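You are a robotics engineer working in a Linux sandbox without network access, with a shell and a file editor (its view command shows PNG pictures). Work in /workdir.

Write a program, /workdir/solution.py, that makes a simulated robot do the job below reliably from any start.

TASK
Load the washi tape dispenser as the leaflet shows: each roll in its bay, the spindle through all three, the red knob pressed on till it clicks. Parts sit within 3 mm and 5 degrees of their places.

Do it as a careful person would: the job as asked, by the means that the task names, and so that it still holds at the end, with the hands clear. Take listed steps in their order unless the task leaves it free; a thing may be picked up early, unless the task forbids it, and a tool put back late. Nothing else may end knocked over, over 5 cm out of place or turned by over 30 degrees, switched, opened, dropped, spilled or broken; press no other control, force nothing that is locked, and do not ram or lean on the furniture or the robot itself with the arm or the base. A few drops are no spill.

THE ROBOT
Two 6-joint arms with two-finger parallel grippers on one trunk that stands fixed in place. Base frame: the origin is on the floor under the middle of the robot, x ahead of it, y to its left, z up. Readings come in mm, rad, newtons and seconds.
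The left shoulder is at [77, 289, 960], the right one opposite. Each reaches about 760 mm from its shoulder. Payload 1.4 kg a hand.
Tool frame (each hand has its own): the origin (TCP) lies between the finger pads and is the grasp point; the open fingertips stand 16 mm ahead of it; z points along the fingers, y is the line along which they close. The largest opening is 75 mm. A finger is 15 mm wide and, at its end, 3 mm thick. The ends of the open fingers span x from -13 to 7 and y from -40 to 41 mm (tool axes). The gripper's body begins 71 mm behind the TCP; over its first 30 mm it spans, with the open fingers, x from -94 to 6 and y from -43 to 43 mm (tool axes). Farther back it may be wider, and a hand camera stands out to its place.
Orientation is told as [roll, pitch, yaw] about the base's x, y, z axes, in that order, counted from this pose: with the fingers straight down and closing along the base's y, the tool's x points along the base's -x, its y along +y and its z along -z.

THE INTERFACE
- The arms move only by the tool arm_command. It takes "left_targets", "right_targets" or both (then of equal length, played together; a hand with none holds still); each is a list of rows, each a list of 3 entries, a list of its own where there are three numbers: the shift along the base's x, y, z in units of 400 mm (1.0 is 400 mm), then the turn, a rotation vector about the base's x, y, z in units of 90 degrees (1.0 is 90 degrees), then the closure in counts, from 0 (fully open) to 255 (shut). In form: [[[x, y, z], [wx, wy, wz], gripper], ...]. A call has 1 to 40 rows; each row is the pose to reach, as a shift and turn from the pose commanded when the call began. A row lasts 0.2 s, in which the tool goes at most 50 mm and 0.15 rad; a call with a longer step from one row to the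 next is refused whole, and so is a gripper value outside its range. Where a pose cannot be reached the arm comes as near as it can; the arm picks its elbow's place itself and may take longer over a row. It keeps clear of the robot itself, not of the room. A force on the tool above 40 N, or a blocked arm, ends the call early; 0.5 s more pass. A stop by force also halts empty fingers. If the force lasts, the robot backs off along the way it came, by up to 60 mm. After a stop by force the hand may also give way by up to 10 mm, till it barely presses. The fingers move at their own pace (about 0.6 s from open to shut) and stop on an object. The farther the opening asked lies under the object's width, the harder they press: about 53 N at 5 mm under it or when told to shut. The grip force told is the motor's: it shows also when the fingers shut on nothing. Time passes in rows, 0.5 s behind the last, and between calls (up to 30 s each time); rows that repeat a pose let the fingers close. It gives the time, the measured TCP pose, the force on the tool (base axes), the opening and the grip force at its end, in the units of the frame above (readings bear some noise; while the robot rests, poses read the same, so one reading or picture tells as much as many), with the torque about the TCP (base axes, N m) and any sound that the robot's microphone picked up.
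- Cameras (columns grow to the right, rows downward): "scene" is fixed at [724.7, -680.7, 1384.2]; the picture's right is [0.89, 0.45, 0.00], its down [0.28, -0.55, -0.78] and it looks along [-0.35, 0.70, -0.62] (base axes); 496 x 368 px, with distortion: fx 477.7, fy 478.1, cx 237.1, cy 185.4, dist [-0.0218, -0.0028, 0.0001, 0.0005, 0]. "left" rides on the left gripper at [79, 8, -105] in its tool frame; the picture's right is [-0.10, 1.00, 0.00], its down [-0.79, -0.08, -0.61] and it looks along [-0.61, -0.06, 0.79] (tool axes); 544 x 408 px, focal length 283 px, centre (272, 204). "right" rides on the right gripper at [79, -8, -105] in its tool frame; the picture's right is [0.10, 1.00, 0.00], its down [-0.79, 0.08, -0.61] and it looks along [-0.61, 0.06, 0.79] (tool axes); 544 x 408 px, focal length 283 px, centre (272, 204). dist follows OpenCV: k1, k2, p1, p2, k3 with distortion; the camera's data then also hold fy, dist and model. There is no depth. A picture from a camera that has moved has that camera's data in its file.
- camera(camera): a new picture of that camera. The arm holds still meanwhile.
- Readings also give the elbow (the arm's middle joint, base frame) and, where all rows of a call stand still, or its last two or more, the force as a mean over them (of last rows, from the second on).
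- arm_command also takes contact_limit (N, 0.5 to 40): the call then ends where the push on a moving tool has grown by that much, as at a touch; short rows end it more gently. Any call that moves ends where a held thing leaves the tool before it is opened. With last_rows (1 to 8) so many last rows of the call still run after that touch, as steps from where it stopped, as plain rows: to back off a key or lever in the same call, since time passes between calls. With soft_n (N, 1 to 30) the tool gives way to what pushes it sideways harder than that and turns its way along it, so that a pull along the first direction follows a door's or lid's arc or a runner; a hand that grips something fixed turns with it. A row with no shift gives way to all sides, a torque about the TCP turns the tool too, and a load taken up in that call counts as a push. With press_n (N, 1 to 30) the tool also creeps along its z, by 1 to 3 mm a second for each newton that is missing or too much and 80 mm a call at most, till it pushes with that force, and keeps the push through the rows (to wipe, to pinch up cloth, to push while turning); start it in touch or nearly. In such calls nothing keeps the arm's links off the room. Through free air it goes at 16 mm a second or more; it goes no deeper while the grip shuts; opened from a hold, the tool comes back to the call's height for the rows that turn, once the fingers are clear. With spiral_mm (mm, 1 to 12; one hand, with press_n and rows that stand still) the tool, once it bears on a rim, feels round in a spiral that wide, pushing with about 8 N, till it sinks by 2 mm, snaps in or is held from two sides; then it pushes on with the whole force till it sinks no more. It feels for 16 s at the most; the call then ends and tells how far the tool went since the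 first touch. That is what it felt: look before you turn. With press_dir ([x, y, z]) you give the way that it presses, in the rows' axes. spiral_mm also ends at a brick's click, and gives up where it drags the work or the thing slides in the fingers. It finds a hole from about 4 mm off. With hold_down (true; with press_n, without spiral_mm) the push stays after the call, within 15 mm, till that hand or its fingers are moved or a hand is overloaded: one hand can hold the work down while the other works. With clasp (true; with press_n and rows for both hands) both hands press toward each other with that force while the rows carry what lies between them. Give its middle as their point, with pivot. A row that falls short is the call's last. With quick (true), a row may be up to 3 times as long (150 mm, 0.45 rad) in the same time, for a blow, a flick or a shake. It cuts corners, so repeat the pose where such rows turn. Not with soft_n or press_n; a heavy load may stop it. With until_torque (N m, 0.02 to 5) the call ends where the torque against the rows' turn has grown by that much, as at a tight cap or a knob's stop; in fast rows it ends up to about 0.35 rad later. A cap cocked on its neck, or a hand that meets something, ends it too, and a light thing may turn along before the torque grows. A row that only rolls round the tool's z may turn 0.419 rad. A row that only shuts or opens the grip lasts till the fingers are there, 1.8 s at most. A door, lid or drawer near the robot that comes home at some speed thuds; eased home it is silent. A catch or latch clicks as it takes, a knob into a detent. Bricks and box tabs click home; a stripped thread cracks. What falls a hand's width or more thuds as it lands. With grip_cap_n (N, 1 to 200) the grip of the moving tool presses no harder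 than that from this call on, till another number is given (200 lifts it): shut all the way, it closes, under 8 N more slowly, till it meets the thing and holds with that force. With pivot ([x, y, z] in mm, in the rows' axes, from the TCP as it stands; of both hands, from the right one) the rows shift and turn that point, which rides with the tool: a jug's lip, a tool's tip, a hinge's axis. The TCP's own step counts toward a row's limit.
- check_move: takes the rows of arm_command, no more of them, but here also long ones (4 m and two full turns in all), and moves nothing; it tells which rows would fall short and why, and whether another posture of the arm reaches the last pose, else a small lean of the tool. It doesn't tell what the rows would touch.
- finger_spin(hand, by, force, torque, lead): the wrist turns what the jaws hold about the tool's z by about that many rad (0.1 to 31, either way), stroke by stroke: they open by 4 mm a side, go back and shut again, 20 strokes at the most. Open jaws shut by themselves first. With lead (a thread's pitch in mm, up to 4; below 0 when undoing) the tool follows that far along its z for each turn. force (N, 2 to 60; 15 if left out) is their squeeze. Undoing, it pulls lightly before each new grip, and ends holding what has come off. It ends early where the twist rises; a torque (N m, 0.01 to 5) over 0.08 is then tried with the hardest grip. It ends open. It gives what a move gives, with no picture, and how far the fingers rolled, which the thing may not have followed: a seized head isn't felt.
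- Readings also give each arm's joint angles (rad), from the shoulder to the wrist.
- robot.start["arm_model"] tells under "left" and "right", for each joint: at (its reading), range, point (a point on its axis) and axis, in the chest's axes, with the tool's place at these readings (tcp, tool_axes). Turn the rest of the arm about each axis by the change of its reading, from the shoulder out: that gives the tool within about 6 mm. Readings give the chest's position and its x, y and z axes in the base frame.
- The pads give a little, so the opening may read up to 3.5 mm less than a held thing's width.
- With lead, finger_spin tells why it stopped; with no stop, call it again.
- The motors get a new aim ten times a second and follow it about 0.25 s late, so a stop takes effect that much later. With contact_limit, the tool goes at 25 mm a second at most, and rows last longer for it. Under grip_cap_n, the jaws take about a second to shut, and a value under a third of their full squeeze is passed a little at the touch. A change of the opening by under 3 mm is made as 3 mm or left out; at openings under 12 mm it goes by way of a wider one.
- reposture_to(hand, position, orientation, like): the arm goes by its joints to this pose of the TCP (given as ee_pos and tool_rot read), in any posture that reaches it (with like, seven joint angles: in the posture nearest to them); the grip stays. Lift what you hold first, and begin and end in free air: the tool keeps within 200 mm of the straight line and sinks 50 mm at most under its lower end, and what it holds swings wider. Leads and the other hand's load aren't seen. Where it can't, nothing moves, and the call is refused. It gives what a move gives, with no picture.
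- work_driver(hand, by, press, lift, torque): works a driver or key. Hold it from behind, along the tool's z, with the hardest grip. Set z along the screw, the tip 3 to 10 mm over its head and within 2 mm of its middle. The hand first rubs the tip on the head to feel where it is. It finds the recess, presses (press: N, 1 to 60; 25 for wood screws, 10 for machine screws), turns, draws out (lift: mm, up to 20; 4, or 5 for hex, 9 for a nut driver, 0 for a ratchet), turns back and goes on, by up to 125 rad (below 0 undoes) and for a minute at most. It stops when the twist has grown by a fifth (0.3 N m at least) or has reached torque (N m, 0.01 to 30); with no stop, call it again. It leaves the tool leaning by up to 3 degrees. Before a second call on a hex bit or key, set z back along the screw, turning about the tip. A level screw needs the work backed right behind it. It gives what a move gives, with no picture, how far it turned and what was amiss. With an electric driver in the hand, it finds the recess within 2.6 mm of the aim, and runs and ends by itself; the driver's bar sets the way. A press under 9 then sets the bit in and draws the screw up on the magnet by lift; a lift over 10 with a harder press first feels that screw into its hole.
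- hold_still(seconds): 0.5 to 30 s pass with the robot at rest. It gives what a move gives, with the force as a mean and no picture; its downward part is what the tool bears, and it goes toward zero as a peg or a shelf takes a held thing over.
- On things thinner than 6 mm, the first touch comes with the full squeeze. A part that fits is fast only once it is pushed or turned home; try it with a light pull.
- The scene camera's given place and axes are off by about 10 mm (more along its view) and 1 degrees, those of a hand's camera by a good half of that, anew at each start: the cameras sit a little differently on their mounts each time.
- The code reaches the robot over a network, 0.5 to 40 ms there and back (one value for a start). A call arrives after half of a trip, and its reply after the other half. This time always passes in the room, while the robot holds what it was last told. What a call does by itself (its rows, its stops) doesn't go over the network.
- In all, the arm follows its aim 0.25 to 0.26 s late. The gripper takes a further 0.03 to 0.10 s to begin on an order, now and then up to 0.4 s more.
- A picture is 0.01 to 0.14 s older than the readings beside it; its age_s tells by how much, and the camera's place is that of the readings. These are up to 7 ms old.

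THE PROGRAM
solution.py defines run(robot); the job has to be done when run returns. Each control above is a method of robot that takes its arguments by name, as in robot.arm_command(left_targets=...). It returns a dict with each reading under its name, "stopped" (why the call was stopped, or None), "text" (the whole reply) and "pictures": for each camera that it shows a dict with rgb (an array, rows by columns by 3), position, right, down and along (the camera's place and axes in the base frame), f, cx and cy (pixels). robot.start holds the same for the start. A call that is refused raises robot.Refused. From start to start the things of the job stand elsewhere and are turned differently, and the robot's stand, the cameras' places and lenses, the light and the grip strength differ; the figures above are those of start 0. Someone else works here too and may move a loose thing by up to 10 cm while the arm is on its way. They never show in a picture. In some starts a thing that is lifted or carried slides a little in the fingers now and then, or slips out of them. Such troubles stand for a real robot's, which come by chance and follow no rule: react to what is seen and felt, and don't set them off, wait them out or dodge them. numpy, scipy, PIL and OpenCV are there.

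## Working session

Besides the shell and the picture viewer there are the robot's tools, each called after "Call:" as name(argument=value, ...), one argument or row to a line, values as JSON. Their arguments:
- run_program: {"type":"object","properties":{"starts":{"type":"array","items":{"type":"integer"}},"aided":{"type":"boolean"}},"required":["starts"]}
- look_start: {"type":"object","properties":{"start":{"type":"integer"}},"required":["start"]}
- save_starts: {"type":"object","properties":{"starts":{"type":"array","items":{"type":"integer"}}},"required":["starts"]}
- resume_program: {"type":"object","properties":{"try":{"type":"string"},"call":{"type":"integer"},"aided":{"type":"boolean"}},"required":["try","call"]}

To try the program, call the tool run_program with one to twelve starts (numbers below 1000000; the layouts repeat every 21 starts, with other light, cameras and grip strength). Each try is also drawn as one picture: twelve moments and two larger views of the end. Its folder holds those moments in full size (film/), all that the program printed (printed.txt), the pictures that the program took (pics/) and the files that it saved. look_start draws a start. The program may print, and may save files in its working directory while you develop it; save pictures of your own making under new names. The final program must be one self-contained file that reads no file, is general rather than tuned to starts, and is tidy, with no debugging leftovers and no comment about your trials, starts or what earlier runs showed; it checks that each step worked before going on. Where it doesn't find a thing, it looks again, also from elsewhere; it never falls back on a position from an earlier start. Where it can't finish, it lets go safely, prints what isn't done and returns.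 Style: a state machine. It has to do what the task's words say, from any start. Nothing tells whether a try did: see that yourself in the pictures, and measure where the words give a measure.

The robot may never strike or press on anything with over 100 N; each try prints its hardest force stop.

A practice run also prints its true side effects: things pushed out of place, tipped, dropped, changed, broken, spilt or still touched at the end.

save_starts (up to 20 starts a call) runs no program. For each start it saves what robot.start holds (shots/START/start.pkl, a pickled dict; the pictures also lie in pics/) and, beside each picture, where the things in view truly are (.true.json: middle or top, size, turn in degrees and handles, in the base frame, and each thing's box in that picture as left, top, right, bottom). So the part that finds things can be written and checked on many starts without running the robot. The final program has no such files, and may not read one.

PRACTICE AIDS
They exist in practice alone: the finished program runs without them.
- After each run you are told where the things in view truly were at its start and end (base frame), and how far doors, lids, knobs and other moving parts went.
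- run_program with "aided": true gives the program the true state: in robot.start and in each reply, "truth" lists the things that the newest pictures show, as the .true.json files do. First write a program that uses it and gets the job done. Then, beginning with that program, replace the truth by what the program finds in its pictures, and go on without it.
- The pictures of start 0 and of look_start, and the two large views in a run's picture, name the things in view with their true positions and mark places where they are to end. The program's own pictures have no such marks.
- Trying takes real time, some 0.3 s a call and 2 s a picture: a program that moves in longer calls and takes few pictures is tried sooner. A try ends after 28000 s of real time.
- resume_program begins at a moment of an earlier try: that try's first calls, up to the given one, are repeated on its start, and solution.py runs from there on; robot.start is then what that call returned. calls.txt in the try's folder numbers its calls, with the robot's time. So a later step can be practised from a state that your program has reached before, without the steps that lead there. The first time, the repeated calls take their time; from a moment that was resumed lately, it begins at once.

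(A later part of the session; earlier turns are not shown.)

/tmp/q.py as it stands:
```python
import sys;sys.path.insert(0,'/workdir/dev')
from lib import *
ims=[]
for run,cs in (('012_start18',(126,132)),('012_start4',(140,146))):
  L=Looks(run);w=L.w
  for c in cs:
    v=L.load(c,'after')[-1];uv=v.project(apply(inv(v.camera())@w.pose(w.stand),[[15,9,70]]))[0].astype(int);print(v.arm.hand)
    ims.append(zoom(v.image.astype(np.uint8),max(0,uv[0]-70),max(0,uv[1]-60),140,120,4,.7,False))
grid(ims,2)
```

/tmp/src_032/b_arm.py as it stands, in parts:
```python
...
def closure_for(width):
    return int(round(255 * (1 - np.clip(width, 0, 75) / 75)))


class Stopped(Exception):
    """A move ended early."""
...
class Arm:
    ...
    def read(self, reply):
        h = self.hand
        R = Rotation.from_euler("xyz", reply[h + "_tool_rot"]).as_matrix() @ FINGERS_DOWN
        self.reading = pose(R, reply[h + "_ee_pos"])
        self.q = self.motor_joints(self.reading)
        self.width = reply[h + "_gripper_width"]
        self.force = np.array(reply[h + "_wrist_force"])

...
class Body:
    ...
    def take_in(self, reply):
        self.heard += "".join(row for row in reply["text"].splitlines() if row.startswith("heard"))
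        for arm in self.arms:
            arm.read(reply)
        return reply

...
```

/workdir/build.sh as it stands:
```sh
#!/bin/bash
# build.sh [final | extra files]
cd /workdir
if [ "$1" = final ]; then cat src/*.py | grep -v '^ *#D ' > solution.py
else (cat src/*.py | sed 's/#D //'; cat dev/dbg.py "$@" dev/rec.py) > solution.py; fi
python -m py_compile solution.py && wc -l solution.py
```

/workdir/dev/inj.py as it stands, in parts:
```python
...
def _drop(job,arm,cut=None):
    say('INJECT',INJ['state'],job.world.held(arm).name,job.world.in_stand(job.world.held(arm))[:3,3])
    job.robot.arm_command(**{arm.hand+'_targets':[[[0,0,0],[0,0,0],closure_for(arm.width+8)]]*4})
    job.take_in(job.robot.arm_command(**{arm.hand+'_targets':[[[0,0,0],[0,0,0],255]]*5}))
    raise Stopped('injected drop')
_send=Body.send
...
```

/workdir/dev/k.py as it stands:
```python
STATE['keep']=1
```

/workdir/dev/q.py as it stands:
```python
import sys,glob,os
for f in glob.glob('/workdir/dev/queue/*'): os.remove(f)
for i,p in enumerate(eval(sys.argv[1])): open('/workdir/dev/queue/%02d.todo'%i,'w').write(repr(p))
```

```bash
cd /workdir; ls runs/032_start88 | grep -v state_; ./dev/sum.sh 032; ls dev | tr '\n' ' '
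```

```text
calls.txt
film
film.png
follow.pkl
log.txt
looks.pkl
pics
printed.txt
rec.pkl
solution.py
--- 032_start88
9 stand right 1.7 [520. -20.]
34 teal left 1.9 load~~.... rel[-0.7 0.7 3.3]
75 pink left 1.7 load~... rel[0.5 -0.5 3.4]
116 yellow left 1.5 load~.... rel[-0.5 -0.2 3.8]
160 spindle right 1.6 load~~...~ i102/0:-0.6~ i85/1.0:-6. i55/0:0.2 i20/0:-0.3 i0/1.0:0.2
212 knob left 2.2 load~... eng2.5:0.1 p20 <253 'heard: snap']>
 tea[-0.9 -0. 0.1] 0.2 pin[0.3 0.2 -0.3] 0.8 yel[-1. 0.1 0.1] 0.7 spi[0.8 -0.2 0.6] 0.4 kno[0.8 -0.1 -0.] 0.1 | end cpu 67 pics 112
--- 032_start89
9 stand right 1.7 [520. -20.]
32 stand left 1.7 [520. -20.]~
59 teal left 1.0 load~... rel[-0.8 -0.8 0.6]
102 pink left 1.5 load~... rel[1. 0.1 3.3]
146 yellow left 1.5 load~... rel[-0.2 0.3 2.]
182 spindle right 1.8 load... i102/0:0.7 i85/1.0:11.4 i85/2.0:-13.2 i55/0:1.3~ i20/0:2.6 i20/1.0:0.1 i0/1.0:0.1
243 knob left 1.5 load~..... eng2.5:0.2 p20 <299 'heard: snap']>
 tea[-0.8 0.2 -0.1] 0.2 pin[0.6 0. -0.4] 0.4 yel[-0.8 0.1 -0.2] 0.7 spi[0.9 -0.1 0.6] 0.5 kno[1. -0. 0.] 0.2 | end cpu 79 pics 124
--- 032_start90
9 stand right 1.7 [540. -160.]
33 teal left 0.7 load~... rel[0.1 -0. 2.3]
75 pink left 0.8 load.... rel[0.7 -0.3 3.7]
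120 yellow left 1.5 load... rel[-0.5 -0.6 3.9]
159 spindle right 1.9 load.. i102/0:-1.1 i85/1.0:-4.7 i55/0:1.8 i20/0:0.5 i0/1.0:-1.3
204 knob left 1.5 load...~.. eng2.5:-0.4 p20 <262 'heard: snap']>
 tea[0.3 -0. -0.3] 0.5 pin[0.1 0.1 -0.2] 0.4 yel[-0.7 0.1 -0.] 0.1 spi[0.4 -0.4 0.4] 0.4 kno[1. -0.3 -0.2] 0.1 | end cpu 76 pics 110
--- 032_start91
9 teal left 1.7 [400. 200.]~
30 stand right 1.4 [520. 140.]
57 stand left 1.7 [520. 160.]~
80 stand left 1.7 [540. 180.]
108 teal left 1.0 load~... rel[-0.1 0.3 1.1]
144 pink left 0.7 load~ {knob 0.54}... rel[-0.1 -0. 4.5]
179 yellow left 1.5 load~... rel[-0.1 1. 2.]
212 spindle right 1.4 load~... i102/0:-0.5 i85/1.0:11.7~ i85/2.0:-16.4~~ i55/0:-4.5 i20/0:1.9 i0/1.0:2.5
265 knob left 1.9 load~... eng2.5:-1.7 p20 <311 'heard: snap']>
 tea[-0.6 0.1 -0.4] 0.5 pin[1.1 0.2 -0.4] 2.9 yel[-0.7 0. -0.] 0.3 spi[0.7 -0.5 0.5] 0.7 kno[1.2 0.4 0.2] 0.1 | end cpu 102 pics 137
--- 032_start92
9 stand left 1.7 [460. 60.]
33 teal right 0.6 load go34:0.4 go52:0.7~.... rel[0.6 -1.2 3.7] (82r sta0.33)
82 pink right 0.8 load go83:0.6 go94:0.5... rel[0.7 0.5 1.4]
117 yellow left 1.3 load~... rel[-0.2 -0.7 1.1]
162 spindle right 2.1 load... i102/0:-0.7~ i85/1.0:-2.5 i55/0:-0.9~ i20/0:-0.1~ i0/1.0:8.2 i0/2.0:0.
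213 knob left 1.8 load~.. eng2.5:-0.9 p20 <249 'heard: snap']>
 tea[0.8 0.1 0.2] 0.0 pin[0.5 -0. -0.1] 0.5 yel[-0.5 0.1 -0.2] 0.3 spi[0.7 -0.3 0.7] 0.6 kno[1.2 0.1 -0.] 0.3 | end cpu 79 pics 111
--- 032_start93
9 stand left 1.7 [540. -20.] (13l sta-0.05) (13r sta0.05) !!13 the stand isn't where it was expected!! {stand 0.62}
21 stand left 1.7 [520. 40.]
45 teal right 1.8 load... rel[0.3 -0.4 0.5]
84 pink left 1.2 load~ (99r pin0.29)..~ (112r pin0.30). (115r pin0.27) rel[0.7 -0.5 3.5]
119 yellow left 1.5 load... rel[0.5 0.3 0.7]
152 spindle right 1.1 load.. i102/0:6.1 i102/1.0:-5.3 i85/1.0:-6.4 i55/0:1.7 i20/0:1. i0/1.0:0.2~
199 knob left 1.8 load... eng2.5:-2.0 p20 <244 'heard: snap']>
 tea[1. -0. -0.3] 0.9 pin[0.4 0.1 0.1] 0.2 yel[-0.2 0. 0.1] 0.1 spi[0.2 -0.1 0.1] 0.2 kno[0.8 -0. -0.] 0.2 | end cpu 82 pics 115
--- 032_start94
9 yellow left 1.7 [480. -80.] {teal 0.41}~
37 stand right 1.3 [600. -40.] (41r sta-0.08) (41r pin0.31)~~~~~~~ (41l sta0.00) !!41 the stand isn't where it was expected!!~~~~~
47 stand right 1.4 [600. -40.] (51r pin0.33)
72 teal left 2.2 load~..... rel[-0.9 -0. 2.8]
118 pink left 1.6 load~... rel[1.4 -0.5 7.6]... rel[0.3 -0.3 7.7]
178 yellow left 1.1 load (182r pin0.27)~... rel[-0.6 -0. 3.8]
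219 spindle right 1.6 load~~ (238r spi0.32). (242r spi0.29).~ (248r spi0.33). (251r spi0.29) i102/0:-0. i85/1.0:-4.8 i55/0:0.6 i20/0:0. i0/1.0:4.4 i0/2.0:0.7
271 knob left 2.1 load~..... eng2.5:-3.4 p20 p24 <324 'heard: snap', 'stopped in row 5 (left hand)>
 tea[-0.5 -0.1 -0.3] 0.3~ pin[2.3 0.1 0.8] 2.3 yel[-0.4 0.1 0.2] 0.3 spi[0.2 0.1 0.] 0.3 kno[1.5 0.1 0.] 0.3 | end cpu 93 pics 139
--- 032_start95
9 yellow left 1.7 [380. -40.]~
31 stand right 1.7 [520. -20.]
58 teal left 1.8 load~.... rel[-0.5 0. 0.5]
95 pink left 1.4 load~~... rel[0.2 0.4 4.5]
127 yellow left 1.4 [400. -20.]~
152 yellow left 1.4 load... rel[-0.2 0.4 2.2]
189 spindle right 1.5 load... i102/0:0.5 i85/1.0:-6.7 i55/0:0.7 i20/0:0.6 i0/1.0:-0.2
238 knob left 2.2 load~.... eng2.5:0.9 p20 <285 'heard: snap']>
 tea[-0.8 0. -0.1] 0.2 pin[0.5 0.1 -0.3] 0.5 yel[-0.7 -0.1 -0.4] 0.7 spi[0.7 0. 0.6] 0.6 kno[0.9 -0. 0.1] 0.3 | end cpu 88 pics 129
--- 032_start96
9 stand right 1.7 [540. -60.]
36 teal left 1.1 load~... rel[1.1 0.3 2.7]
78 pink left 1.5 load~... rel[1. -0.3 3.2]
121 yellow left 1.1 load go139:0.6~.... rel[0.5 -1.4 1.6]
170 spindle right 1.8 load..~... i102/0:0.2 i85/1.0:-4.9 i55/0:3.3 i55/1.0:-5.9 i20/0:1.1 i0/1.0:7.4 i0/2.0:1.7
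238 knob right 1.7 [440. -100.]~
266 knob left 2.0 load.. eng2.5:-0.5 p20 <308 'heard: snap']>
 tea[0.1 0. 0.1] 0.1 pin[0.6 0.2 -0.4] 0.7 yel[-0. 0.1 -0.] 0.2 spi[0.8 -0.2 0.7] 0.1 kno[0.6 0. -0.1] 0.2 | end cpu 87 pics 126
--- 032_start97
9 stand left 1.7 [480. 80.]
38 stand left 1.7 [480. 80.]
61 teal left 0.7 load... rel[-0.7 0. 0.1]
98 pink left 1.4 load~... rel[0.9 -0.1 2.9]
136 yellow left 1.4 load~~~.... rel[-0.3 -0.2 1.1]
180 spindle right 1.7 load~... i102/0:-0.2 i85/1.0:-7.4~ i55/0:0.8~~ i20/0:2.5 i20/1.0:-4.9 i0/1.0:-0.5
237 knob left 2.0 load.. eng2.5:-1.1 p20 <276 'heard: snap']>
 tea[-0.6 0.2 -0.2] 0.2 pin[0.7 0.3 -0.4] 0.2 yel[-1. 0.1 -0.] 0.5 spi[0.7 -0.1 0.5] 0.4 kno[1. 0.2 0.] 0.2 | end cpu 77 pics 120
--- 032_start98
9 stand left 1.7 [540. 60.]
33 yellow right 1.7 [460. 140.] (37l yel0.31)
58 teal left 1.1 load~.... rel[-0.6 0.6 0.7]~
103 pink left 1.3 load~~... rel[0.1 -0.1 3.5]
141 yellow left 1.3 load... rel[-0.8 -0.9 1.5]
179 spindle right 1.5 load....~ i102/0:0.6~ i85/1.0:-3.8 i55/0:0.8 i20/0:0.9 i0/1.0:7.6 i0/2.0:-0.5
240 knob left 0.8 load.. eng2.5:-2.1 p20 <278 'heard: snap']>
 tea[0.1 0.2 -0.8] 1.0 pin[0.3 0.1 -0.1] 0.8 yel[-0.4 -0.1 -0.5] 0.1 spi[0.5 -0.2 0.6] 0.2 kno[1.2 0. 0.2] 0.2 | end cpu 78 pics 122
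--- 032_start99
9 stand left 1.6 [480. 120.]
34 stand left 1.7 [480. 100.]
60 teal left 0.7 load.... rel[-0.7 0.4 0.7]
113 pink left 1.3 load~... rel[-0. 0.4 3.4]
155 yellow left 1.4 load... rel[-0.4 -0.8 1.2]
192 spindle right 1.9 load~.. i102/0:0.7 i85/1.0:-4.5 i55/0:1.4~ i20/0:1. i0/1.0:9. i0/2.0:-0.6
242 knob left 1.6 load~.. eng2.5:-0.9 p20 <282 'heard: snap']>
 tea[-0.7 0.2 -0.3] 1.0 pin[-0.3 0.2 -0.3] 0.5 yel[-0.9 0.1 -0.2] 0.4 spi[0.6 -0.2 0.6] 0.6 kno[1.1 0.3 0.1] 0.1 | end cpu 76 pics 118
__pycache__ a1.py b1.py ba0.py base.py c1.pkl c1.py c2.py c3.py c4.py c5.py c6.pkl c6.py cal.py cal1.py cal2.py cal3.py cal4.py cal_011_start12.pkl cal_011_start18.pkl cal_011_start4.pkl cal_011_start9.pkl cm.py cm2.py dbg.py ed.py ex1.py ex2.py ex3.py f1.py inj.py k.py k1.py keep.py lay.py lib.py m1.py m2.py m3.py models.py mont.py o1 o2 p1.py p2.py p3.py p4.py p4a.txt q.py queue r1.py r2.py r3.py rec.py see.py see2.py see3.py show.py slips.py state_000.pkl sum.sh t.py t1.py t2.py t2a.txt t3.py t4.py t5.py t6.py tune.py v1.py v2.py v3.py v4.py v5.py v5_0.pkl v5_1.pkl v6.py v7.py v7_0.pkl v7_1.pkl v8.py vis.py x1.py x2.py x3.py x4.py 
```

```bash
cd /workdir; cat > dev/meas.py <<'E'
# stdin rows: start  stand x y turn  then 5 x (x y z turn)
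import sys,numpy as np
want=[-27,-2.5,24.5,2.5,-61]
for l in sys.stdin:
    v=[float(x) for x in l.split()]
    if not v: continue
    k,sx,sy,a=v[:4];P=np.array(v[4:]).reshape(5,4);c,s=np.cos(np.radians(a)),np.sin(np.radians(a))
    d=P[:,:2]-[sx,sy];x=d@[c,s]-want;y=d@[-s,c]-9;z=P[:,2]-783;t=(P[:,3]-a)%180-90
    print(int(k),'mm',np.sqrt(x*x+y*y+z*z).round(1),'along',x.round(1),'deg',t)
E
python dev/meas.py <<'E'
88 520 -17 -40 504 8 783 -130 524 -8 783 -130 543 -25 783 50 527 -11 783 -130 479 29 783 50
89 518 -18 -49 506 9 783 41 523 -11 783 41 540 -30 783 41 526 -14 783 -139 485 33 783 -139
90 539 -161 -60 534 -133 783 30 546 -154 783 30 559 -177 783 -150 548 -159 783 -150 517 -104 783 30
91 535 181 -50 525 208 783 40 541 189 783 40 557 169 783 -140 544 185 783 -140 504 234 783 40
92 460 59 -60 455 86 783 30 467 65 783 30 480 42 783 -150 469 61 783 -150 438 116 783 30
93 520 39 -70 519 66 783 20 527 44 783 -160 536 19 783 -160 529 39 783 -160 507 99 783 -160
94 600 -37 -79 603 -8 783 11 608 -33 783 -169 613 -58 783 -169 609 -37 783 -169 598 25 783 11
95 518 -16 -40 502 8 783 -130 522 -8 783 -130 542 -25 783 50 526 -11 783 -130 477 29 783 50
96 533 -57 -49 522 -31 783 -139 539 -50 783 -139 556 -70 783 41 542 -53 783 -139 500 -6 783 41
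97 479 74 -41 464 99 783 -130 483 83 783 49 502 66 783 -131 487 80 783 -131 439 121 783 -131
98 538 60 -70 537 89 783 -160 545 66 783 20 554 41 783 -160 547 61 783 -160 526 120 783 -160
99 476 101 -50 465 128 783 40 481 109 783 -140 499 89 783 40 485 105 783 -140 444 154 783 -140
E
```

```text
88 mm [1.3 0.5 1.8 1.  0.1] along [-1.3 -0.2 -1.7 -1.   0. ] deg [0. 0. 0. 0. 0.]
89 mm [1.3 0.8 1.  0.4 1. ] along [-1.2  0.5 -1.  -0.3  0.9] deg [0. 0. 0. 0. 0.]
90 mm [0.7 0.6 0.7 0.3 0.8] along [ 0.3 -0.1 -0.6  0.3  0.6] deg [0. 0. 0. 0. 0.]
91 mm [0.7 0.8 1.2 0.5 1.4] along [-0.1  0.2 -1.2  0.2  0.5] deg [0. 0. 0. 0. 0.]
92 mm [1.1 0.8 0.3 0.3 0.8] along [1.1 0.8 0.2 0.3 0.6] deg [0. 0. 0. 0. 0.]
93 mm [1.5 0.7 0.8 0.8 0.7] along [ 1.3  0.2 -0.2  0.6  0.2] deg [0. 0. 0. 0. 0.]
94 mm [1.  0.4 1.4 0.8 0.9] along [-0.9  0.1 -1.4 -0.8 -0.2] deg [0. 0. 0. 0. 0.]
95 mm [1.1 0.5 0.6 0.4 1.1] along [-0.7  0.4 -0.3  0.4  0.7] deg [0. 0. 0. 0. 0.]
96 mm [0.3 1.2 0.4 0.6 1. ] along [0.2 1.2 0.4 0.4 0.9] deg [0. 0. 0. 0. 0.]
97 mm [0.7 0.6 1.9 0.9 0.2] along [-0.7 -0.4 -1.9 -0.4 -0. ] deg [1. 0. 0. 0. 0.]
98 mm [0.6 0.8 1.3 0.4 0.6] along [-0.6 -0.7 -1.2 -0.4  0.5] deg [0. 0. 0. 0. 0.]
99 mm [0.8 0.4 1.  0.5 0.6] along [-0.8 -0.4 -0.5  0.2 -0.2] deg [0. 0. 0. 0. 0.]
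```

View /workdir/runs/032_start94/film.png

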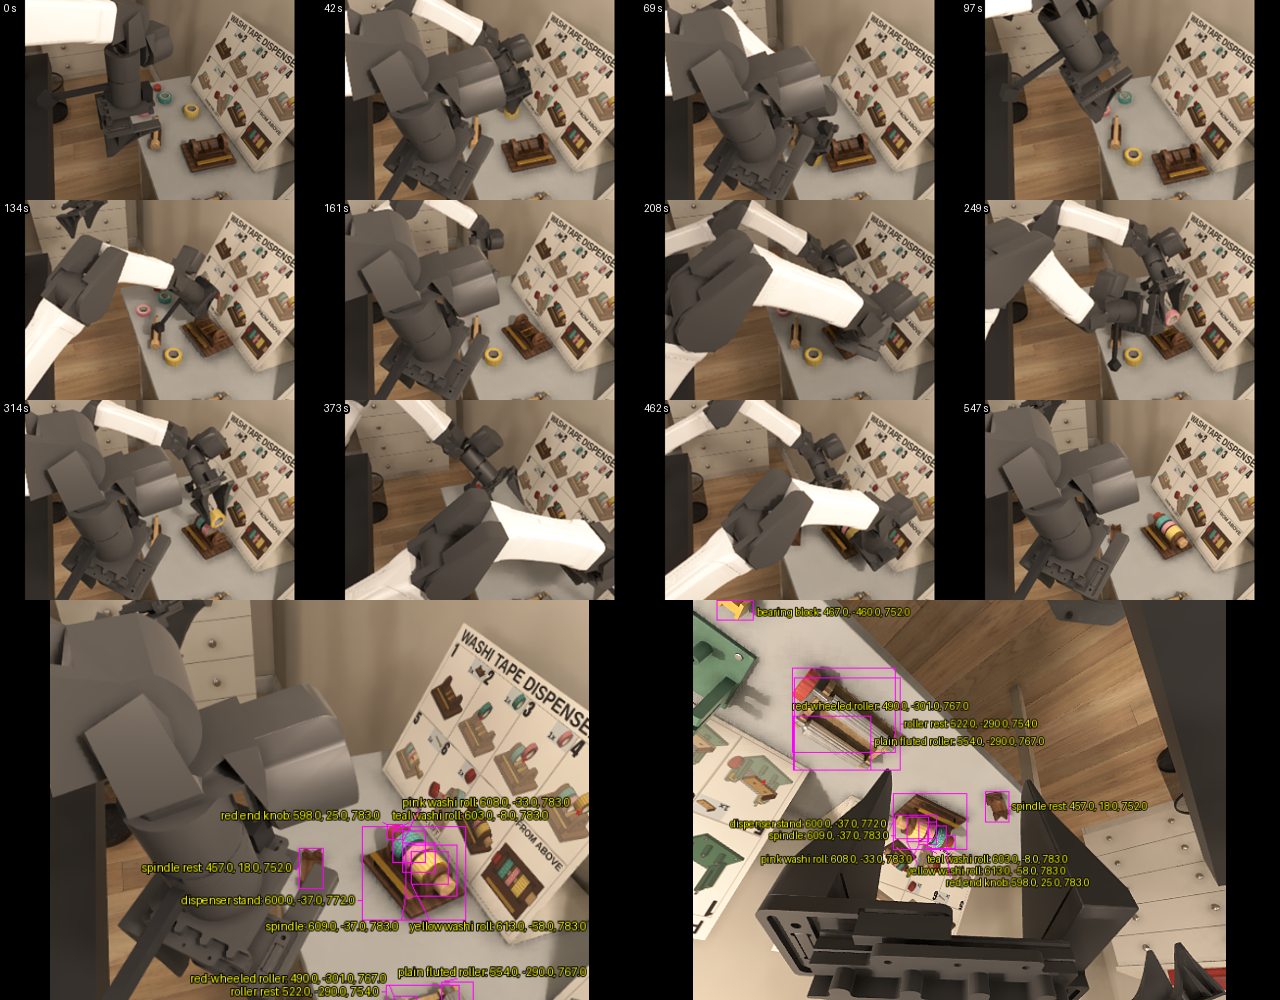

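Call:
run_program(
  starts=[100,101,102,103,104,105,106,107,108,109,110,111],
)

```text
start 100: the program ran to its end; ended at 538 s after 331 calls; force stops 0; side effects: none; picture: runs/033_start100/film.png
truly, at the start (base frame, mm): dispenser stand middle [508.0, 17.0, 772.0], turned -53.0 degrees; teal washi roll middle [445.0, 131.0, 750.0], turned -125.0 degrees; pink washi roll middle [386.0, 177.0, 748.0], turned -131.0 degrees; yellow washi roll middle [280.0, 9.0, 753.0], turned 57.0 degrees; spindle middle [574.0, -175.0, 764.0], turned -47.0 degrees; red end knob middle [629.0, -130.0, 749.0], turned 56.0 degrees; spindle rest middle [578.0, -180.0, 752.0], turned -47.0 degrees; dispenser leaflet middle [625.0, 139.0, 880.0], turned -47.0 degrees
truly, at the end (base frame, mm): dispenser stand middle [504.0, -1.0, 772.0], turned -40.0 degrees; teal washi roll middle [489.0, 23.0, 783.0], turned 50.0 degrees; pink washi roll middle [509.0, 7.0, 783.0], turned -130.0 degrees; yellow washi roll middle [528.0, -10.0, 783.0], turned 50.0 degrees; spindle middle [512.0, 4.0, 783.0], turned -130.0 degrees; red end knob middle [464.0, 44.0, 783.0], turned -130.0 degrees; spindle rest middle [578.0, -180.0, 752.0], turned -48.0 degrees; dispenser leaflet middle [625.0, 139.0, 880.0], turned -47.0 degrees
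fetch: stopped in row 8 (left hand): the held thing left the tool; the commanded pose is now the measured one
fetch: the yellow isn't where it was expected

start 101: the program ran to its end; ended at 417 s after 257 calls; force stops 0; side effects: none; picture: runs/033_start101/film.png
truly, at the start (base frame, mm): dispenser stand middle [567.0, -43.0, 772.0], turned -87.0 degrees; teal washi roll middle [566.0, -228.0, 750.0], turned 133.0 degrees; pink washi roll middle [566.0, 125.0, 748.0], turned 86.0 degrees; yellow washi roll middle [460.0, 42.0, 753.0], turned -44.0 degrees; spindle middle [451.0, -77.0, 764.0], turned -76.0 degrees; red end knob middle [469.0, 116.0, 749.0], turned -176.0 degrees; red-wheeled roller middle [490.0, -401.0, 767.0], turned 60.0 degrees; bearing block middle [467.0, -560.0, 752.0], turned -90.0 degrees; bearing block middle [467.0, -620.0, 752.0], turned -90.0 degrees; roller rest middle [522.0, -390.0, 754.0], turned -90.0 degrees; plain fluted roller middle [554.0, -390.0, 767.0], turned 42.0 degrees; feed plate middle [497.0, -750.0, 750.0], turned -90.0 degrees
truly, at the end (base frame, mm): dispenser stand middle [553.0, 25.0, 772.0], turned -87.0 degrees; teal washi roll middle [560.0, 53.0, 783.0], turned 3.0 degrees; pink washi roll middle [562.0, 28.0, 783.0], turned -177.0 degrees; yellow washi roll middle [563.0, 1.0, 783.0], turned -177.0 degrees; spindle middle [562.0, 23.0, 783.0], turned -177.0 degrees; red end knob middle [559.0, 86.0, 783.0], turned -177.0 degrees; red-wheeled roller middle [490.0, -401.0, 767.0], turned 60.0 degrees; roller rest middle [522.0, -390.0, 754.0], turned -90.0 degrees; plain fluted roller middle [554.0, -390.0, 767.0], turned 42.0 degrees; spindle rest middle [452.0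, -83.0, 752.0], turned -77.0 degrees; bearing block middle [467.0, -560.0, 752.0], turned -90.0 degrees
fetch: the stand isn't where it was expected

start 102: the program ran to its end; ended at 405 s after 251 calls; force stops 0; side effects: none; picture: runs/033_start102/film.png
truly, at the start (base frame, mm): dispenser stand middle [554.0, -10.0, 772.0], turned -44.0 degrees; teal washi roll middle [384.0, 41.0, 750.0], turned -157.0 degrees; pink washi roll middle [403.0, 155.0, 748.0], turned -46.0 degrees; yellow washi roll middle [431.0, -56.0, 753.0], turned 168.0 degrees; spindle middle [535.0, -142.0, 764.0], turned -66.0 degrees; red end knob middle [356.0, 112.0, 749.0], turned -22.0 degrees; spindle rest middle [538.0, -148.0, 752.0], turned -66.0 degrees; dispenser leaflet middle [652.0, 129.0, 880.0], turned -45.0 degrees
truly, at the end (base frame, mm): dispenser stand middle [484.0, 83.0, 772.0], turned -50.0 degrees; teal washi roll middle [474.0, 110.0, 783.0], turned -140.0 degrees; pink washi roll middle [490.0, 90.0, 783.0], turned 40.0 degrees; yellow washi roll middle [506.0, 70.0, 783.0], turned -140.0 degrees; spindle middle [493.0, 86.0, 783.0], turned -140.0 degrees; red end knob middle [452.0, 135.0, 783.0], turned 40.0 degrees; spindle rest middle [537.0, -148.0, 752.0], turned -67.0 degrees; dispenser leaflet middle [652.0, 129.0, 880.0], turned -45.0 degrees

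start 103: the program ran to its end; ended at 397 s after 247 calls; force stops 0; side effects: none; picture: runs/033_start103/film.png
truly, at the start (base frame, mm): dispenser stand middle [572.0, 46.0, 772.0], turned -49.0 degrees; teal washi roll middle [414.0, 177.0, 750.0], turned 179.0 degrees; pink washi roll middle [337.0, 96.0, 748.0], turned -144.0 degrees; yellow washi roll middle [419.0, 47.0, 753.0], turned 70.0 degrees; spindle middle [490.0, -83.0, 764.0], turned -41.0 degrees; red end knob middle [497.0, 149.0, 749.0], turned 178.0 degrees; spindle rest middle [494.0, -87.0, 752.0], turned -41.0 degrees; dispenser leaflet middle [677.0, 159.0, 880.0], turned -46.0 degrees
truly, at the end (base frame, mm): dispenser stand middle [529.0, 7.0, 772.0], turned -50.0 degrees; teal washi roll middle [518.0, 34.0, 783.0], turned -140.0 degrees; pink washi roll middle [534.0, 14.0, 783.0], turned -140.0 degrees; yellow washi roll middle [551.0, -5.0, 783.0], turned -140.0 degrees; spindle middle [537.0, 11.0, 783.0], turned -140.0 degrees; red end knob middle [497.0, 59.0, 783.0], turned -140.0 degrees; spindle rest middle [493.0, -88.0, 752.0], turned -42.0 degrees; dispenser leaflet middle [677.0, 159.0, 880.0], turned -46.0 degrees
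fetch: the stand isn't where it was expected

start 104: the program ran to its end; ended at 443 s after 278 calls; force stops 0; side effects: none; picture: runs/033_start104/film.png
truly, at the start (base frame, mm): dispenser stand middle [553.0, 0.0, 772.0], turned -43.0 degrees; teal washi roll middle [435.0, 80.0, 750.0], turned -53.0 degrees; pink washi roll middle [366.0, 159.0, 748.0], turned 11.0 degrees; yellow washi roll middle [404.0, -17.0, 753.0], turned -66.0 degrees; spindle middle [517.0, -154.0, 764.0], turned -36.0 degrees; red end knob middle [579.0, -121.0, 749.0], turned 0.0 degrees; spindle rest middle [522.0, -158.0, 752.0], turned -36.0 degrees; dispenser leaflet middle [689.0, 95.0, 880.0], turned -44.0 degrees; red-wheeled roller middle [701.0, -291.0, 767.0], turned 105.0 degrees; roller rest middle [716.0, -260.0, 754.0], turned -45.0 degrees; plain fluted roller middle [738.0, -238.0, 767.0], turned 87.0 degrees
truly, at the end (base frame, mm): dispenser stand middle [551.0, 0.0, 772.0], turned -44.0 degrees; teal washi roll middle [538.0, 25.0, 783.0], turned 46.0 degrees; pink washi roll middle [556.0, 8.0, 783.0], turned 46.0 degrees; yellow washi roll middle [575.0, -10.0, 783.0], turned 46.0 degrees; spindle middle [559.0, 5.0, 783.0], turned -134.0 degrees; red end knob middle [514.0, 48.0, 783.0], turned -134.0 degrees; spindle rest middle [522.0, -158.0, 752.0], turned -37.0 degrees

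start 105: the program ran to its end; ended at 475 s after 277 calls; force stops 0; side effects: none; picture: runs/033_start105/film.png
truly, at the start (base frame, mm): dispenser stand middle [545.0, -85.0, 772.0], turned -52.0 degrees; teal washi roll middle [451.0, 3.0, 750.0], turned -26.0 degrees; pink washi roll middle [401.0, 122.0, 748.0], turned 96.0 degrees; yellow washi roll middle [342.0, -7.0, 753.0], turned 59.0 degrees; spindle middle [544.0, -234.0, 764.0], turned -43.0 degrees; red end knob middle [421.0, -163.0, 749.0], turned 37.0 degrees; dispenser leaflet middle [652.0, 58.0, 880.0], turned -45.0 degrees; spindle rest middle [549.0, -238.0, 752.0], turned -43.0 degrees
truly, at the end (base frame, mm): dispenser stand middle [543.0, -84.0, 772.0], turned -51.0 degrees; teal washi roll middle [533.0, -57.0, 783.0], turned 39.0 degrees; pink washi roll middle [549.0, -77.0, 783.0], turned -141.0 degrees; yellow washi roll middle [565.0, -97.0, 783.0], turned 39.0 degrees; spindle middle [552.0, -81.0, 783.0], turned -141.0 degrees; red end knob middle [513.0, -31.0, 783.0], turned 39.0 degrees; spindle rest middle [549.0, -238.0, 752.0], turned -42.0 degrees
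fetch: the knob isn't where it was expected

start 106: the program ran to its end; ended at 461 s after 282 calls; force stops 0; side effects: none; picture: runs/033_start106/film.png
truly, at the start (base frame, mm): dispenser stand middle [508.0, -29.0, 772.0], turned -38.0 degrees; teal washi roll middle [352.0, 34.0, 750.0], turned -59.0 degrees; pink washi roll middle [379.0, 129.0, 748.0], turned 174.0 degrees; yellow washi roll middle [381.0, -64.0, 753.0], turned -102.0 degrees; spindle middle [464.0, -190.0, 764.0], turned -52.0 degrees; red end knob middle [607.0, -107.0, 749.0], turned -175.0 degrees; spindle rest middle [468.0, -194.0, 752.0], turned -52.0 degrees; dispenser leaflet middle [637.0, 71.0, 880.0], turned -43.0 degrees
truly, at the end (base frame, mm): dispenser stand middle [500.0, -57.0, 772.0], turned -40.0 degrees; teal washi roll middle [486.0, -33.0, 783.0], turned 50.0 degrees; pink washi roll middle [505.0, -49.0, 783.0], turned -130.0 degrees; yellow washi roll middle [525.0, -65.0, 783.0], turned 50.0 degrees; spindle middle [508.0, -52.0, 783.0], turned -130.0 degrees; red end knob middle [460.0, -11.0, 783.0], turned -130.0 degrees; spindle rest middle [468.0, -195.0, 752.0], turned -52.0 degrees

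start 107: the program ran to its end; ended at 426 s after 271 calls; force stops 0; side effects: none; picture: runs/033_start107/film.png
truly, at the start (base frame, mm): dispenser stand middle [510.0, 124.0, 772.0], turned -51.0 degrees; teal washi roll middle [275.0, 114.0, 750.0], turned 42.0 degrees; pink washi roll middle [432.0, 57.0, 748.0], turned 37.0 degrees; yellow washi roll middle [363.0, 145.0, 753.0], turned -105.0 degrees; spindle middle [532.0, -48.0, 764.0], turned -47.0 degrees; red end knob middle [644.0, 26.0, 749.0], turned 21.0 degrees; spindle rest middle [536.0, -52.0, 752.0], turned -47.0 degrees; dispenser leaflet middle [617.0, 235.0, 880.0], turned -45.0 degrees; red-wheeled roller middle [665.0, -184.0, 767.0], turned 105.0 degrees; roller rest middle [680.0, -154.0, 754.0], turned -45.0 degrees; plain fluted roller middle [703.0, -132.0, 767.0], turned 87.0 degrees
truly, at the end (base frame, mm): dispenser stand middle [510.0, 125.0, 772.0], turned -51.0 degrees; teal washi roll middle [499.0, 151.0, 783.0], turned 39.0 degrees; pink washi roll middle [515.0, 133.0, 783.0], turned 39.0 degrees; yellow washi roll middle [532.0, 112.0, 783.0], turned 39.0 degrees; spindle middle [518.0, 128.0, 783.0], turned -141.0 degrees; red end knob middle [479.0, 177.0, 783.0], turned 39.0 degrees; dispenser leaflet middle [617.0, 235.0, 880.0], turned -45.0 degrees; spindle rest middle [535.0, -52.0, 752.0], turned -47.0 degrees

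start 108: the program ran to its end; ended at 443 s after 269 calls; force stops 0; side effects: none; picture: runs/033_start108/film.png
truly, at the start (base frame, mm): dispenser stand middle [587.0, 23.0, 772.0], turned -61.0 degrees; teal washi roll middle [354.0, 124.0, 750.0], turned -56.0 degrees; pink washi roll middle [433.0, 219.0, 748.0], turned -170.0 degrees; yellow washi roll middle [374.0, 30.0, 753.0], turned -135.0 degrees; spindle middle [517.0, -75.0, 764.0], turned -56.0 degrees; red end knob middle [448.0, 3.0, 749.0], turned -129.0 degrees; spindle rest middle [521.0, -80.0, 752.0], turned -56.0 degrees; dispenser leaflet middle [652.0, 200.0, 880.0], turned -45.0 degrees
truly, at the end (base frame, mm): dispenser stand middle [500.0, 58.0, 772.0], turned -40.0 degrees; teal washi roll middle [486.0, 83.0, 783.0], turned 50.0 degrees; pink washi roll middle [505.0, 67.0, 783.0], turned -130.0 degrees; yellow washi roll middle [525.0, 49.0, 783.0], turned 50.0 degrees; spindle middle [508.0, 64.0, 783.0], turned -130.0 degrees; red end knob middle [460.0, 105.0, 783.0], turned 50.0 degrees; spindle rest middle [520.0, -80.0, 752.0], turned -56.0 degrees; dispenser leaflet middle [652.0, 200.0, 880.0], turned -45.0 degrees
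fetch: the stand isn't where it was expected

start 109: the program ran to its end; ended at 439 s after 266 calls; force stops 0; side effects: none; picture: runs/033_start109/film.png
truly, at the start (base frame, mm): dispenser stand middle [557.0, -25.0, 772.0], turned -58.0 degrees; teal washi roll middle [346.0, 5.0, 750.0], turned 155.0 degrees; pink washi roll middle [302.0, 69.0, 748.0], turned 50.0 degrees; yellow washi roll middle [466.0, 107.0, 753.0], turned -58.0 degrees; spindle middle [532.0, -171.0, 764.0], turned -49.0 degrees; red end knob middle [452.0, -65.0, 749.0], turned -117.0 degrees; spindle rest middle [536.0, -176.0, 752.0], turned -49.0 degrees; dispenser leaflet middle [659.0, 119.0, 880.0], turned -45.0 degrees; red-wheeled roller middle [701.0, -291.0, 767.0], turned 105.0 degrees; roller rest middle [716.0, -260.0, 754.0], turned -45.0 degrees; plain fluted roller middle [738.0, -238.0, 767.0], turned 87.0 degrees
truly, at the end (base frame, mm): dispenser stand middle [519.0, -17.0, 772.0], turned -40.0 degrees; teal washi roll middle [504.0, 8.0, 783.0], turned -130.0 degrees; pink washi roll middle [523.0, -9.0, 783.0], turned 50.0 degrees; yellow washi roll middle [543.0, -25.0, 783.0], turned 50.0 degrees; spindle middle [527.0, -12.0, 783.0], turned -130.0 degrees; red end knob middle [478.0, 29.0, 783.0], turned 50.0 degrees; spindle rest middle [536.0, -175.0, 752.0], turned -49.0 degrees; dispenser leaflet middle [659.0, 119.0, 880.0], turned -45.0 degrees
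fetch: the stand isn't where it was expected

start 110: the program ran to its end; ended at 490 s after 305 calls; force stops 0; side effects: none; picture: runs/033_start110/film.png
truly, at the start (base frame, mm): dispenser stand middle [561.0, -11.0, 772.0], turned 140.0 degrees; teal washi roll middle [423.0, 81.0, 750.0], turned -91.0 degrees; pink washi roll middle [303.0, 52.0, 748.0], turned 150.0 degrees; yellow washi roll middle [378.0, 16.0, 753.0], turned 126.0 degrees; spindle middle [540.0, -171.0, 764.0], turned -59.0 degrees; red end knob middle [461.0, -99.0, 749.0], turned 152.0 degrees; dispenser leaflet middle [652.0, 129.0, 880.0], turned -45.0 degrees; spindle rest middle [543.0, -176.0, 752.0], turned -59.0 degrees
truly, at the end (base frame, mm): dispenser stand middle [517.0, -17.0, 772.0], turned -49.0 degrees; teal washi roll middle [506.0, 10.0, 783.0], turned 41.0 degrees; pink washi roll middle [522.0, -10.0, 783.0], turned 41.0 degrees; yellow washi roll middle [539.0, -29.0, 783.0], turned 41.0 degrees; spindle middle [526.0, -13.0, 783.0], turned -139.0 degrees; red end knob middle [484.0, 35.0, 783.0], turned -139.0 degrees; spindle rest middle [541.0, -176.0, 752.0], turned -60.0 degrees; dispenser leaflet middle [652.0, 129.0, 880.0], turned -45.0 degrees

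start 111: the program ran to its end; ended at 468 s after 294 calls; force stops 0; side effects: none; picture: runs/033_start111/film.png
truly, at the start (base frame, mm): dispenser stand middle [571.0, -173.0, 772.0], turned -19.0 degrees; teal washi roll middle [490.0, -43.0, 750.0], turned -15.0 degrees; pink washi roll middle [408.0, 6.0, 748.0], turned -126.0 degrees; yellow washi roll middle [388.0, -149.0, 753.0], turned 53.0 degrees; spindle middle [528.0, -306.0, 764.0], turned -40.0 degrees; red end knob middle [314.0, -76.0, 749.0], turned -144.0 degrees; spindle rest middle [533.0, -310.0, 752.0], turned -40.0 degrees; dispenser leaflet middle [652.0, -12.0, 880.0], turned -45.0 degrees; red-wheeled roller middle [700.0, -432.0, 767.0], turned 105.0 degrees
truly, at the end (base frame, mm): dispenser stand middle [519.0, -181.0, 772.0], turned -50.0 degrees; teal washi roll middle [509.0, -155.0, 783.0], turned 40.0 degrees; pink washi roll middle [524.0, -174.0, 783.0], turned 40.0 degrees; yellow washi roll middle [541.0, -193.0, 783.0], turned -140.0 degrees; spindle middle [527.0, -177.0, 783.0], turned -140.0 degrees; red end knob middle [487.0, -128.0, 783.0], turned 40.0 degrees; spindle rest middle [532.0, -310.0, 752.0], turned -40.0 degrees
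fetch: the stand isn't where it was expected
```

```bash
cd /workdir; python dev/meas.py <<'E'
100 504 -1 -40 489 23 783 50 509 7 783 -130 528 -10 783 50 512 4 783 -130 464 44 783 -130
101 553 25 -87 560 53 783 3 562 28 783 -177 563 1 783 -177 562 23 783 -177 559 86 783 -177
102 484 83 -50 474 110 783 -140 490 90 783 40 506 70 783 -140 493 86 783 -140 452 135 783 40
103 529 7 -50 518 34 783 -140 534 14 783 -140 551 -5 783 -140 537 11 783 -140 497 59 783 -140
104 551 0 -44 538 25 783 46 556 8 783 46 575 -10 783 46 559 5 783 -134 514 48 783 -134
105 543 -84 -51 533 -57 783 39 549 -77 783 -141 565 -97 783 39 552 -81 783 -141 513 -31 783 39
106 500 -57 -40 486 -33 783 50 505 -49 783 -130 525 -65 783 50 508 -52 783 -130 460 -11 783 -130
107 510 125 -51 499 151 783 39 515 133 783 39 532 112 783 39 518 128 783 -141 479 177 783 39
108 500 58 -40 486 83 783 50 505 67 783 -130 525 49 783 50 508 64 783 -130 460 105 783 50
109 519 -17 -40 504 8 783 -130 523 -9 783 50 543 -25 783 50 527 -12 783 -130 478 29 783 50
110 517 -17 -49 506 10 783 41 522 -10 783 41 539 -29 783 41 526 -13 783 -139 484 35 783 -139
111 519 -181 -50 509 -155 783 40 524 -174 783 40 541 -193 783 -140 527 -177 783 -140 487 -128 783 40
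E
./dev/sum.sh 033 | grep -E '^---|!!|<|\(|go[0-9]|\{|2\.8' | cut -c1-260
```

```text
100 mm [0.3 1.2 0.6 0.4 1.5] along [ 0.1  1.2 -0.3  0.4  1.4] deg [0. 0. 0. 0. 0.]
101 mm [0.8 0.1 0.3 0.1 0.4] along [-0.6 -0.  -0.  -0.   0.4] deg [0. 0. 0. 0. 0.]
102 mm [0.7 1.  0.6 1.  0.6] along [-0.1  1.  -0.4  1.   0.6] deg [0. 0. 0. 0. 0.]
103 mm [0.8 0.8 1.2 0.5 0.6] along [-0.8  0.4 -1.2 -0.4  0.6] deg [0. 0. 0. 0. 0.]
104 mm [0.3 0.6 0.6 0.3 1.1] along [ 0.3  0.5 -0.3 -0.2  1. ] deg [0. 0. 0. 0. 0.]
105 mm [0.4 0.8 0.6 0.8 1.4] along [-0.3  0.8 -0.6  0.8  0.9] deg [0. 0. 0. 0. 0.]
106 mm [0.9 1.2 1.  0.4 0.9] along [ 0.8  1.2 -0.2  0.4  0.8] deg [0. 0. 0. 0. 0.]
107 mm [1.2 0.6 0.6 0.9 1.1] along [-0.1 -0.6 -0.6  0.2  1.1] deg [0. 0. 0. 0. 0.]
108 mm [1.2 1.2 0.5 0.8 1.3] along [ 0.2  0.5  0.4 -0.2  0.1] deg [0. 0. 0. 0. 0.]
109 mm [0.8 0.5 1.  0.4 0.1] along [-0.6  0.4 -1.   0.4  0. ] deg [0. 0. 0. 0. 0.]
110 mm [0.7 0.8 1.  0.6 0.2] along [-0.6  0.5 -1.   0.4  0.1] deg [0. 0. 0. 0. 0.]
111 mm [0.7 0.8 1.2 0.5 0.6] along [ 0.7  0.4 -1.2 -0.4 -0.2] deg [0. 0. 0. 0. 0.]
--- 033_start100
34 teal left 2.3 load <46 'stopped in row 8 (left hand): the held thin> !!47 stopped in row 8 (left hand): the held thing left th!! {teal 0.70}
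128 yellow left 1.2 load (132l yel-0.20) (132r yel-0.17) !!132 the yellow isn't where it was expected!! {yellow 0.62}
272 knob left 2.0 load.... eng2.5:0.0 p20 <315 'heard: snap']>
--- 033_start101
9 stand right 1.7 [560. -20.] (13r sta-0.07)~~~ (13l tea-0.13)~ (15r sta-0.12) !!15 the stand isn't where it was expected!!~~~
200 knob left 1.8 load... eng2.5:-2.6 p20 <241 'heard: snap']>
--- 033_start102
185 knob left 1.7 load.... eng2.5:-1.0 p20 <235 'heard: snap']>
--- 033_start103
9 stand left 1.7 [540. 0.] (13l sta-0.11)~~~~~~ (13r sta0.00)~ !!13 the stand isn't where it was expected!! {stand 0.73}
188 knob left 1.3 load... eng2.5:-0.4 p20 <231 'heard: snap']>
--- 033_start104
9 teal left 0.8 load go10:0.6 {yellow 0.39} go22:0.6... rel[-0.5 0.1 1.5]
44 pink left 1.6 load {yellow 0.39}... rel[0.9 0.4 3.9]
83 yellow left 1.5 load (102r yel0.34)... rel[-0.3 0.1 2.2]
221 knob left 2.0 load... eng2.5:-1.1 p20 <262 'heard: snap']>
--- 033_start105
173 knob left 1.7 [400. -80.] (181l kno-0.10) !!181 the knob isn't where it was expected!! {knob 0.82}
213 knob left 2.1 load~.... eng2.5:0.2 p20 <261 'heard: snap']>
--- 033_start106
106 yellow left 1.1 load {spindle 0.55}... rel[-0.2 -0.3 0.6]
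222 knob left 2.1 load.. eng2.5:0.0 p20 <266 'heard: snap']>
--- 033_start107
205 knob left 2.1 load~.... eng2.5:-0.8 p20 <255 'heard: snap']>
--- 033_start108
9 stand left 1.7 [500. 60.] (13l sta-0.07) (13r sta0.02) !!13 the stand isn't where it was expected!! {stand 0.61}
42 teal left 2.3 load~~ {pink 0.39}... rel[0. -0. 1.5]
208 knob left 2.3 load~.... eng2.5:-0.5 p20 <253 'heard: snap']>
--- 033_start109
9 stand right 1.7 [520. -20.] (13r sta-0.13) (13l sta0.24) !!13 the stand isn't where it was expected!! {stand 0.69}
81 pink left 1.6 load {yellow 0.41}... rel[0.4 -0.1 4.6]
208 knob left 2.3 load... eng2.5:0.7 p20 <250 'heard: snap']>
--- 033_start110
248 knob left 1.8 load... eng2.5:-0.0 p20 <289 'heard: snap']>
--- 033_start111
9 stand right 1.7 [540. -160.] (13r sta-0.09) (13l sta0.08) !!13 the stand isn't where it was expected!! {stand 0.67}
174 spindle right 1.7 load (178l pin0.30) (178l yel0.26).... i102/0:1.1 i85/1.0:-6.3 i55/0:2.1 i20/0:2.2 (228l spi0.18) i0/1.0:2.
233 knob left 1.9 load~~... eng2.5:-0.1 p20 <278 'heard: snap']>
```

```bash
cd /workdir; cat dev/slips.py; cd dev; python slips.py 2>&1 | tail -30
```

```text
import glob,re
for f in sorted(glob.glob('/workdir/runs/0[12]*/log.txt')):
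    st=fe='';n=0;c0=0;k=0
    for l in open(f):
        if 'STATE fetch' in l: fe=l.split()[4];k+=1
        if 'STATE' in l: st=l.split()[3];c0=int(l.split()[0])
        if 'clasp' in l: cc=int(l.split()[0])
        if 'left the tool' in l and 'TEXT' in l: print(f.split('/')[3],'fetch#',k,fe,st,'calls since state',int(l.split()[0])-c0,'since clasp',int(l.split()[0])-cc,re.findall(r'row \d+',l))
021_start25 fetch# 4 yellow fetch calls since state 10 since clasp 1 ['row 7']
022_start27 fetch# 2 teal set_down calls since state 2 since clasp 15 ['row 40']
024_start64 fetch# 1 stand fetch calls since state 12 since clasp 2 ['row 7']
024_start67 fetch# 3 pink seat_roll calls since state 1 since clasp 3 ['row 4']
024_start72 fetch# 1 teal seat_roll calls since state 15 since clasp 17 ['row 5']
024_start73 fetch# 1 stand fetch calls since state 12 since clasp 2 ['row 6']
024_start73 fetch# 2 stand fetch calls since state 11 since clasp 2 ['row 7']
027_start78 fetch# 1 stand fetch calls since state 18 since clasp 2 ['row 6']
027_start78 fetch# 3 stand fetch calls since state 13 since clasp 2 ['row 7']
027_start82 fetch# 3 teal seat_roll calls since state 9 since clasp 11 ['row 4']
028_start87 fetch# 1 stand fetch calls since state 11 since clasp 2 ['row 7']
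029_start0 fetch# 2 pink seat_roll calls since state 1 since clasp 3 ['row 12']
```

```bash
cd /workdir; for r in 029 030; do ./dev/sum.sh $r | grep -E '^---|INJECT (fetch|thread_spindle|offer_knob|engage_knob|set_down) (spindle|knob)|end cpu' | cut -c1-330; done
```

```text
--- 029_start0
163 spindle right 1.7 load INJECT thread_spindle spindle [180.7 -4.2 82.2] !!180 injected drop!!~~~~~ {spindle 0.62}
200 spindle right -0.5 load !!206 the stand isn't where it was expected!! == STATE give_up | end cpu 74 pics 93
--- 029_start2
127 spindle right 1.8 load INJECT thread_spindle spindle [180.1 7.4 88.] !!148 injected drop!!~~~~~~~~~ {spindle 0.58}
 tea[-0.8 0.1 -0.] 0.2 pin[-0.7 0.2 -0.2] 0.4 yel[-0.7 0.2 -0.3] 0.1 spi[0.7 -0.4 0.3] 0.8 kno[0.9 0.1 0.] 0.2 | end cpu 105 pics 125
--- 029_start23
261 yellow left 1.1 load (265l yel0.20) !!265 the yellow isn't where it was expected!! == STATE give_up | end cpu 137 pics 138
--- 029_start30
82 yellow right 1.4 load go83:0.7 INJECT seat_roll yellow [-41.4 -24.8 106.2] <102 'heard: thud']> !!103 injected drop!! {yellow 0.00} {yellow 0.00} {yellow 0.00} {yellow 0.00} == STATE give_up | end cpu 47 pics 65
--- 029_start38
363 teal left 2.0 load~...... rel[-0.4 -0.7 1.6] {pink 0.00} {pink 0.00} == STATE give_up | end cpu 131 pics 176
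--- 029_start9
254 teal right 1.7 [460. 0.] !!264 the teal isn't where it was expected!! == STATE give_up | end cpu 150 pics 129
--- 030_start1
 tea[-0.9 0.1 -0.3] 1.0 pin[0.1 0.1 -0.1] 1.9 yel[-0.8 0.1 0.2] 0.5 spi[0.4 -0.2 0.8] 0.7 kno[1.1 0.2 0.] 0.4 | end cpu 127 pics 138
--- 030_start23
 tea[-0.7 0.2 -0.] 1.8 pin[-0.3 0.2 -0.] 0.4 yel[-0.3 0. -0.1] 0.4 spi[0.8 -0.2 0.3] 0.7 kno[1.1 0.4 0.1] 0.1 | end cpu 98 pics 127
--- 030_start3
 tea[0.9 0.3 -0.9] 2.2 pin[-0.3 0.3 -0.3] 0.4 yel[-0.6 -0.1 -0.] 0.7 spi[0.5 -0.1 0.5] 0.6 kno[1.2 0.3 0.2] 0.1 | end cpu 132 pics 127
--- 030_start4
73 teal left 2.2 load (85l tea-0.02) !!85 the teal isn't where it was expected!! (94l tea-0.03) (97l tea-0.00). (102l tea0.16).~ (108l tea0.28). (114l tea0.25). (120l tea0.26). (123l tea0.24) rel[2.1 -0.6 17.6] (129l tea0.25). (135l tea0.23). (141l tea0.26). (147l tea0.24). (150l tea0.26) rel[1.1 -0.3 17.7] (156l tea0.24). (159l
--- 030_start8
266 knob left 1.7 load~ INJECT offer_knob knob [-89.5 7.1 88.4] !!284 injected drop!!~~~~~~~~~ {knob 0.66}~~~~~~~ {knob 0.69}
 tea[0.5 -0. -0.4] 0.6 pin[0.1 -0. -0.5] 0.4 yel[-0.6 0.1 -0.1] 0.3 spi[0.7 -0.2 0.4] 0.3 kno[1.1 0.3 0.] 0.3 | end cpu 133 pics 152
--- 030_start9
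149 spindle right 0.8 load INJECT thread_spindle spindle [180.2 7.7 85.5] !!164 injected drop!!~~~~~~~~~~~ {spindle 0.56}
220 knob left 1.1 load INJECT offer_knob knob [-92.6 11.6 81.8] !!235 injected drop!! {knob 0.68} == STATE give_up | end cpu 95 pics 103
```

```bash
cd /workdir; python - <<'E'
s=open('dev/inj.py').read()
a=s.index("    job.robot.arm_command(**{arm.hand+'_targets':[[[0,0,0],[0,0,0],closure_for");b=s.index("    raise Stopped('injected drop')")
s=s[:a]+"""    for c,n in ((closure_for(arm.width+8),4),(255,5)):
        r=job.take_in(job.robot.arm_command(**{arm.hand+'_targets':[[[0,0,0],[0,0,0],c]]*n}))
        if r['stopped']:
            job.take_in(job.robot.hold_still(seconds=1))
            for a in job.arms: a.aim,a.push,a.moves_since_stop=a.q,np.zeros(3),0
"""+s[b:]
open('dev/inj.py','w').write(s)
E
./build.sh dev/k.py dev/inj.py
python dev/q.py "[[('fetch','spindle',0.8),('fetch','knob',0.8)],[('thread_spindle','spindle',0.4),('offer_knob','knob',0.4)]]*4+[[('thread_spindle','spindle',0.7),('offer_knob','knob',0.7)]]*4"; ls dev/queue
```

```text
2402 solution.py
00.todo
01.todo
02.todo
03.todo
04.todo
05.todo
06.todo
07.todo
08.todo
09.todo
10.todo
11.todo
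```

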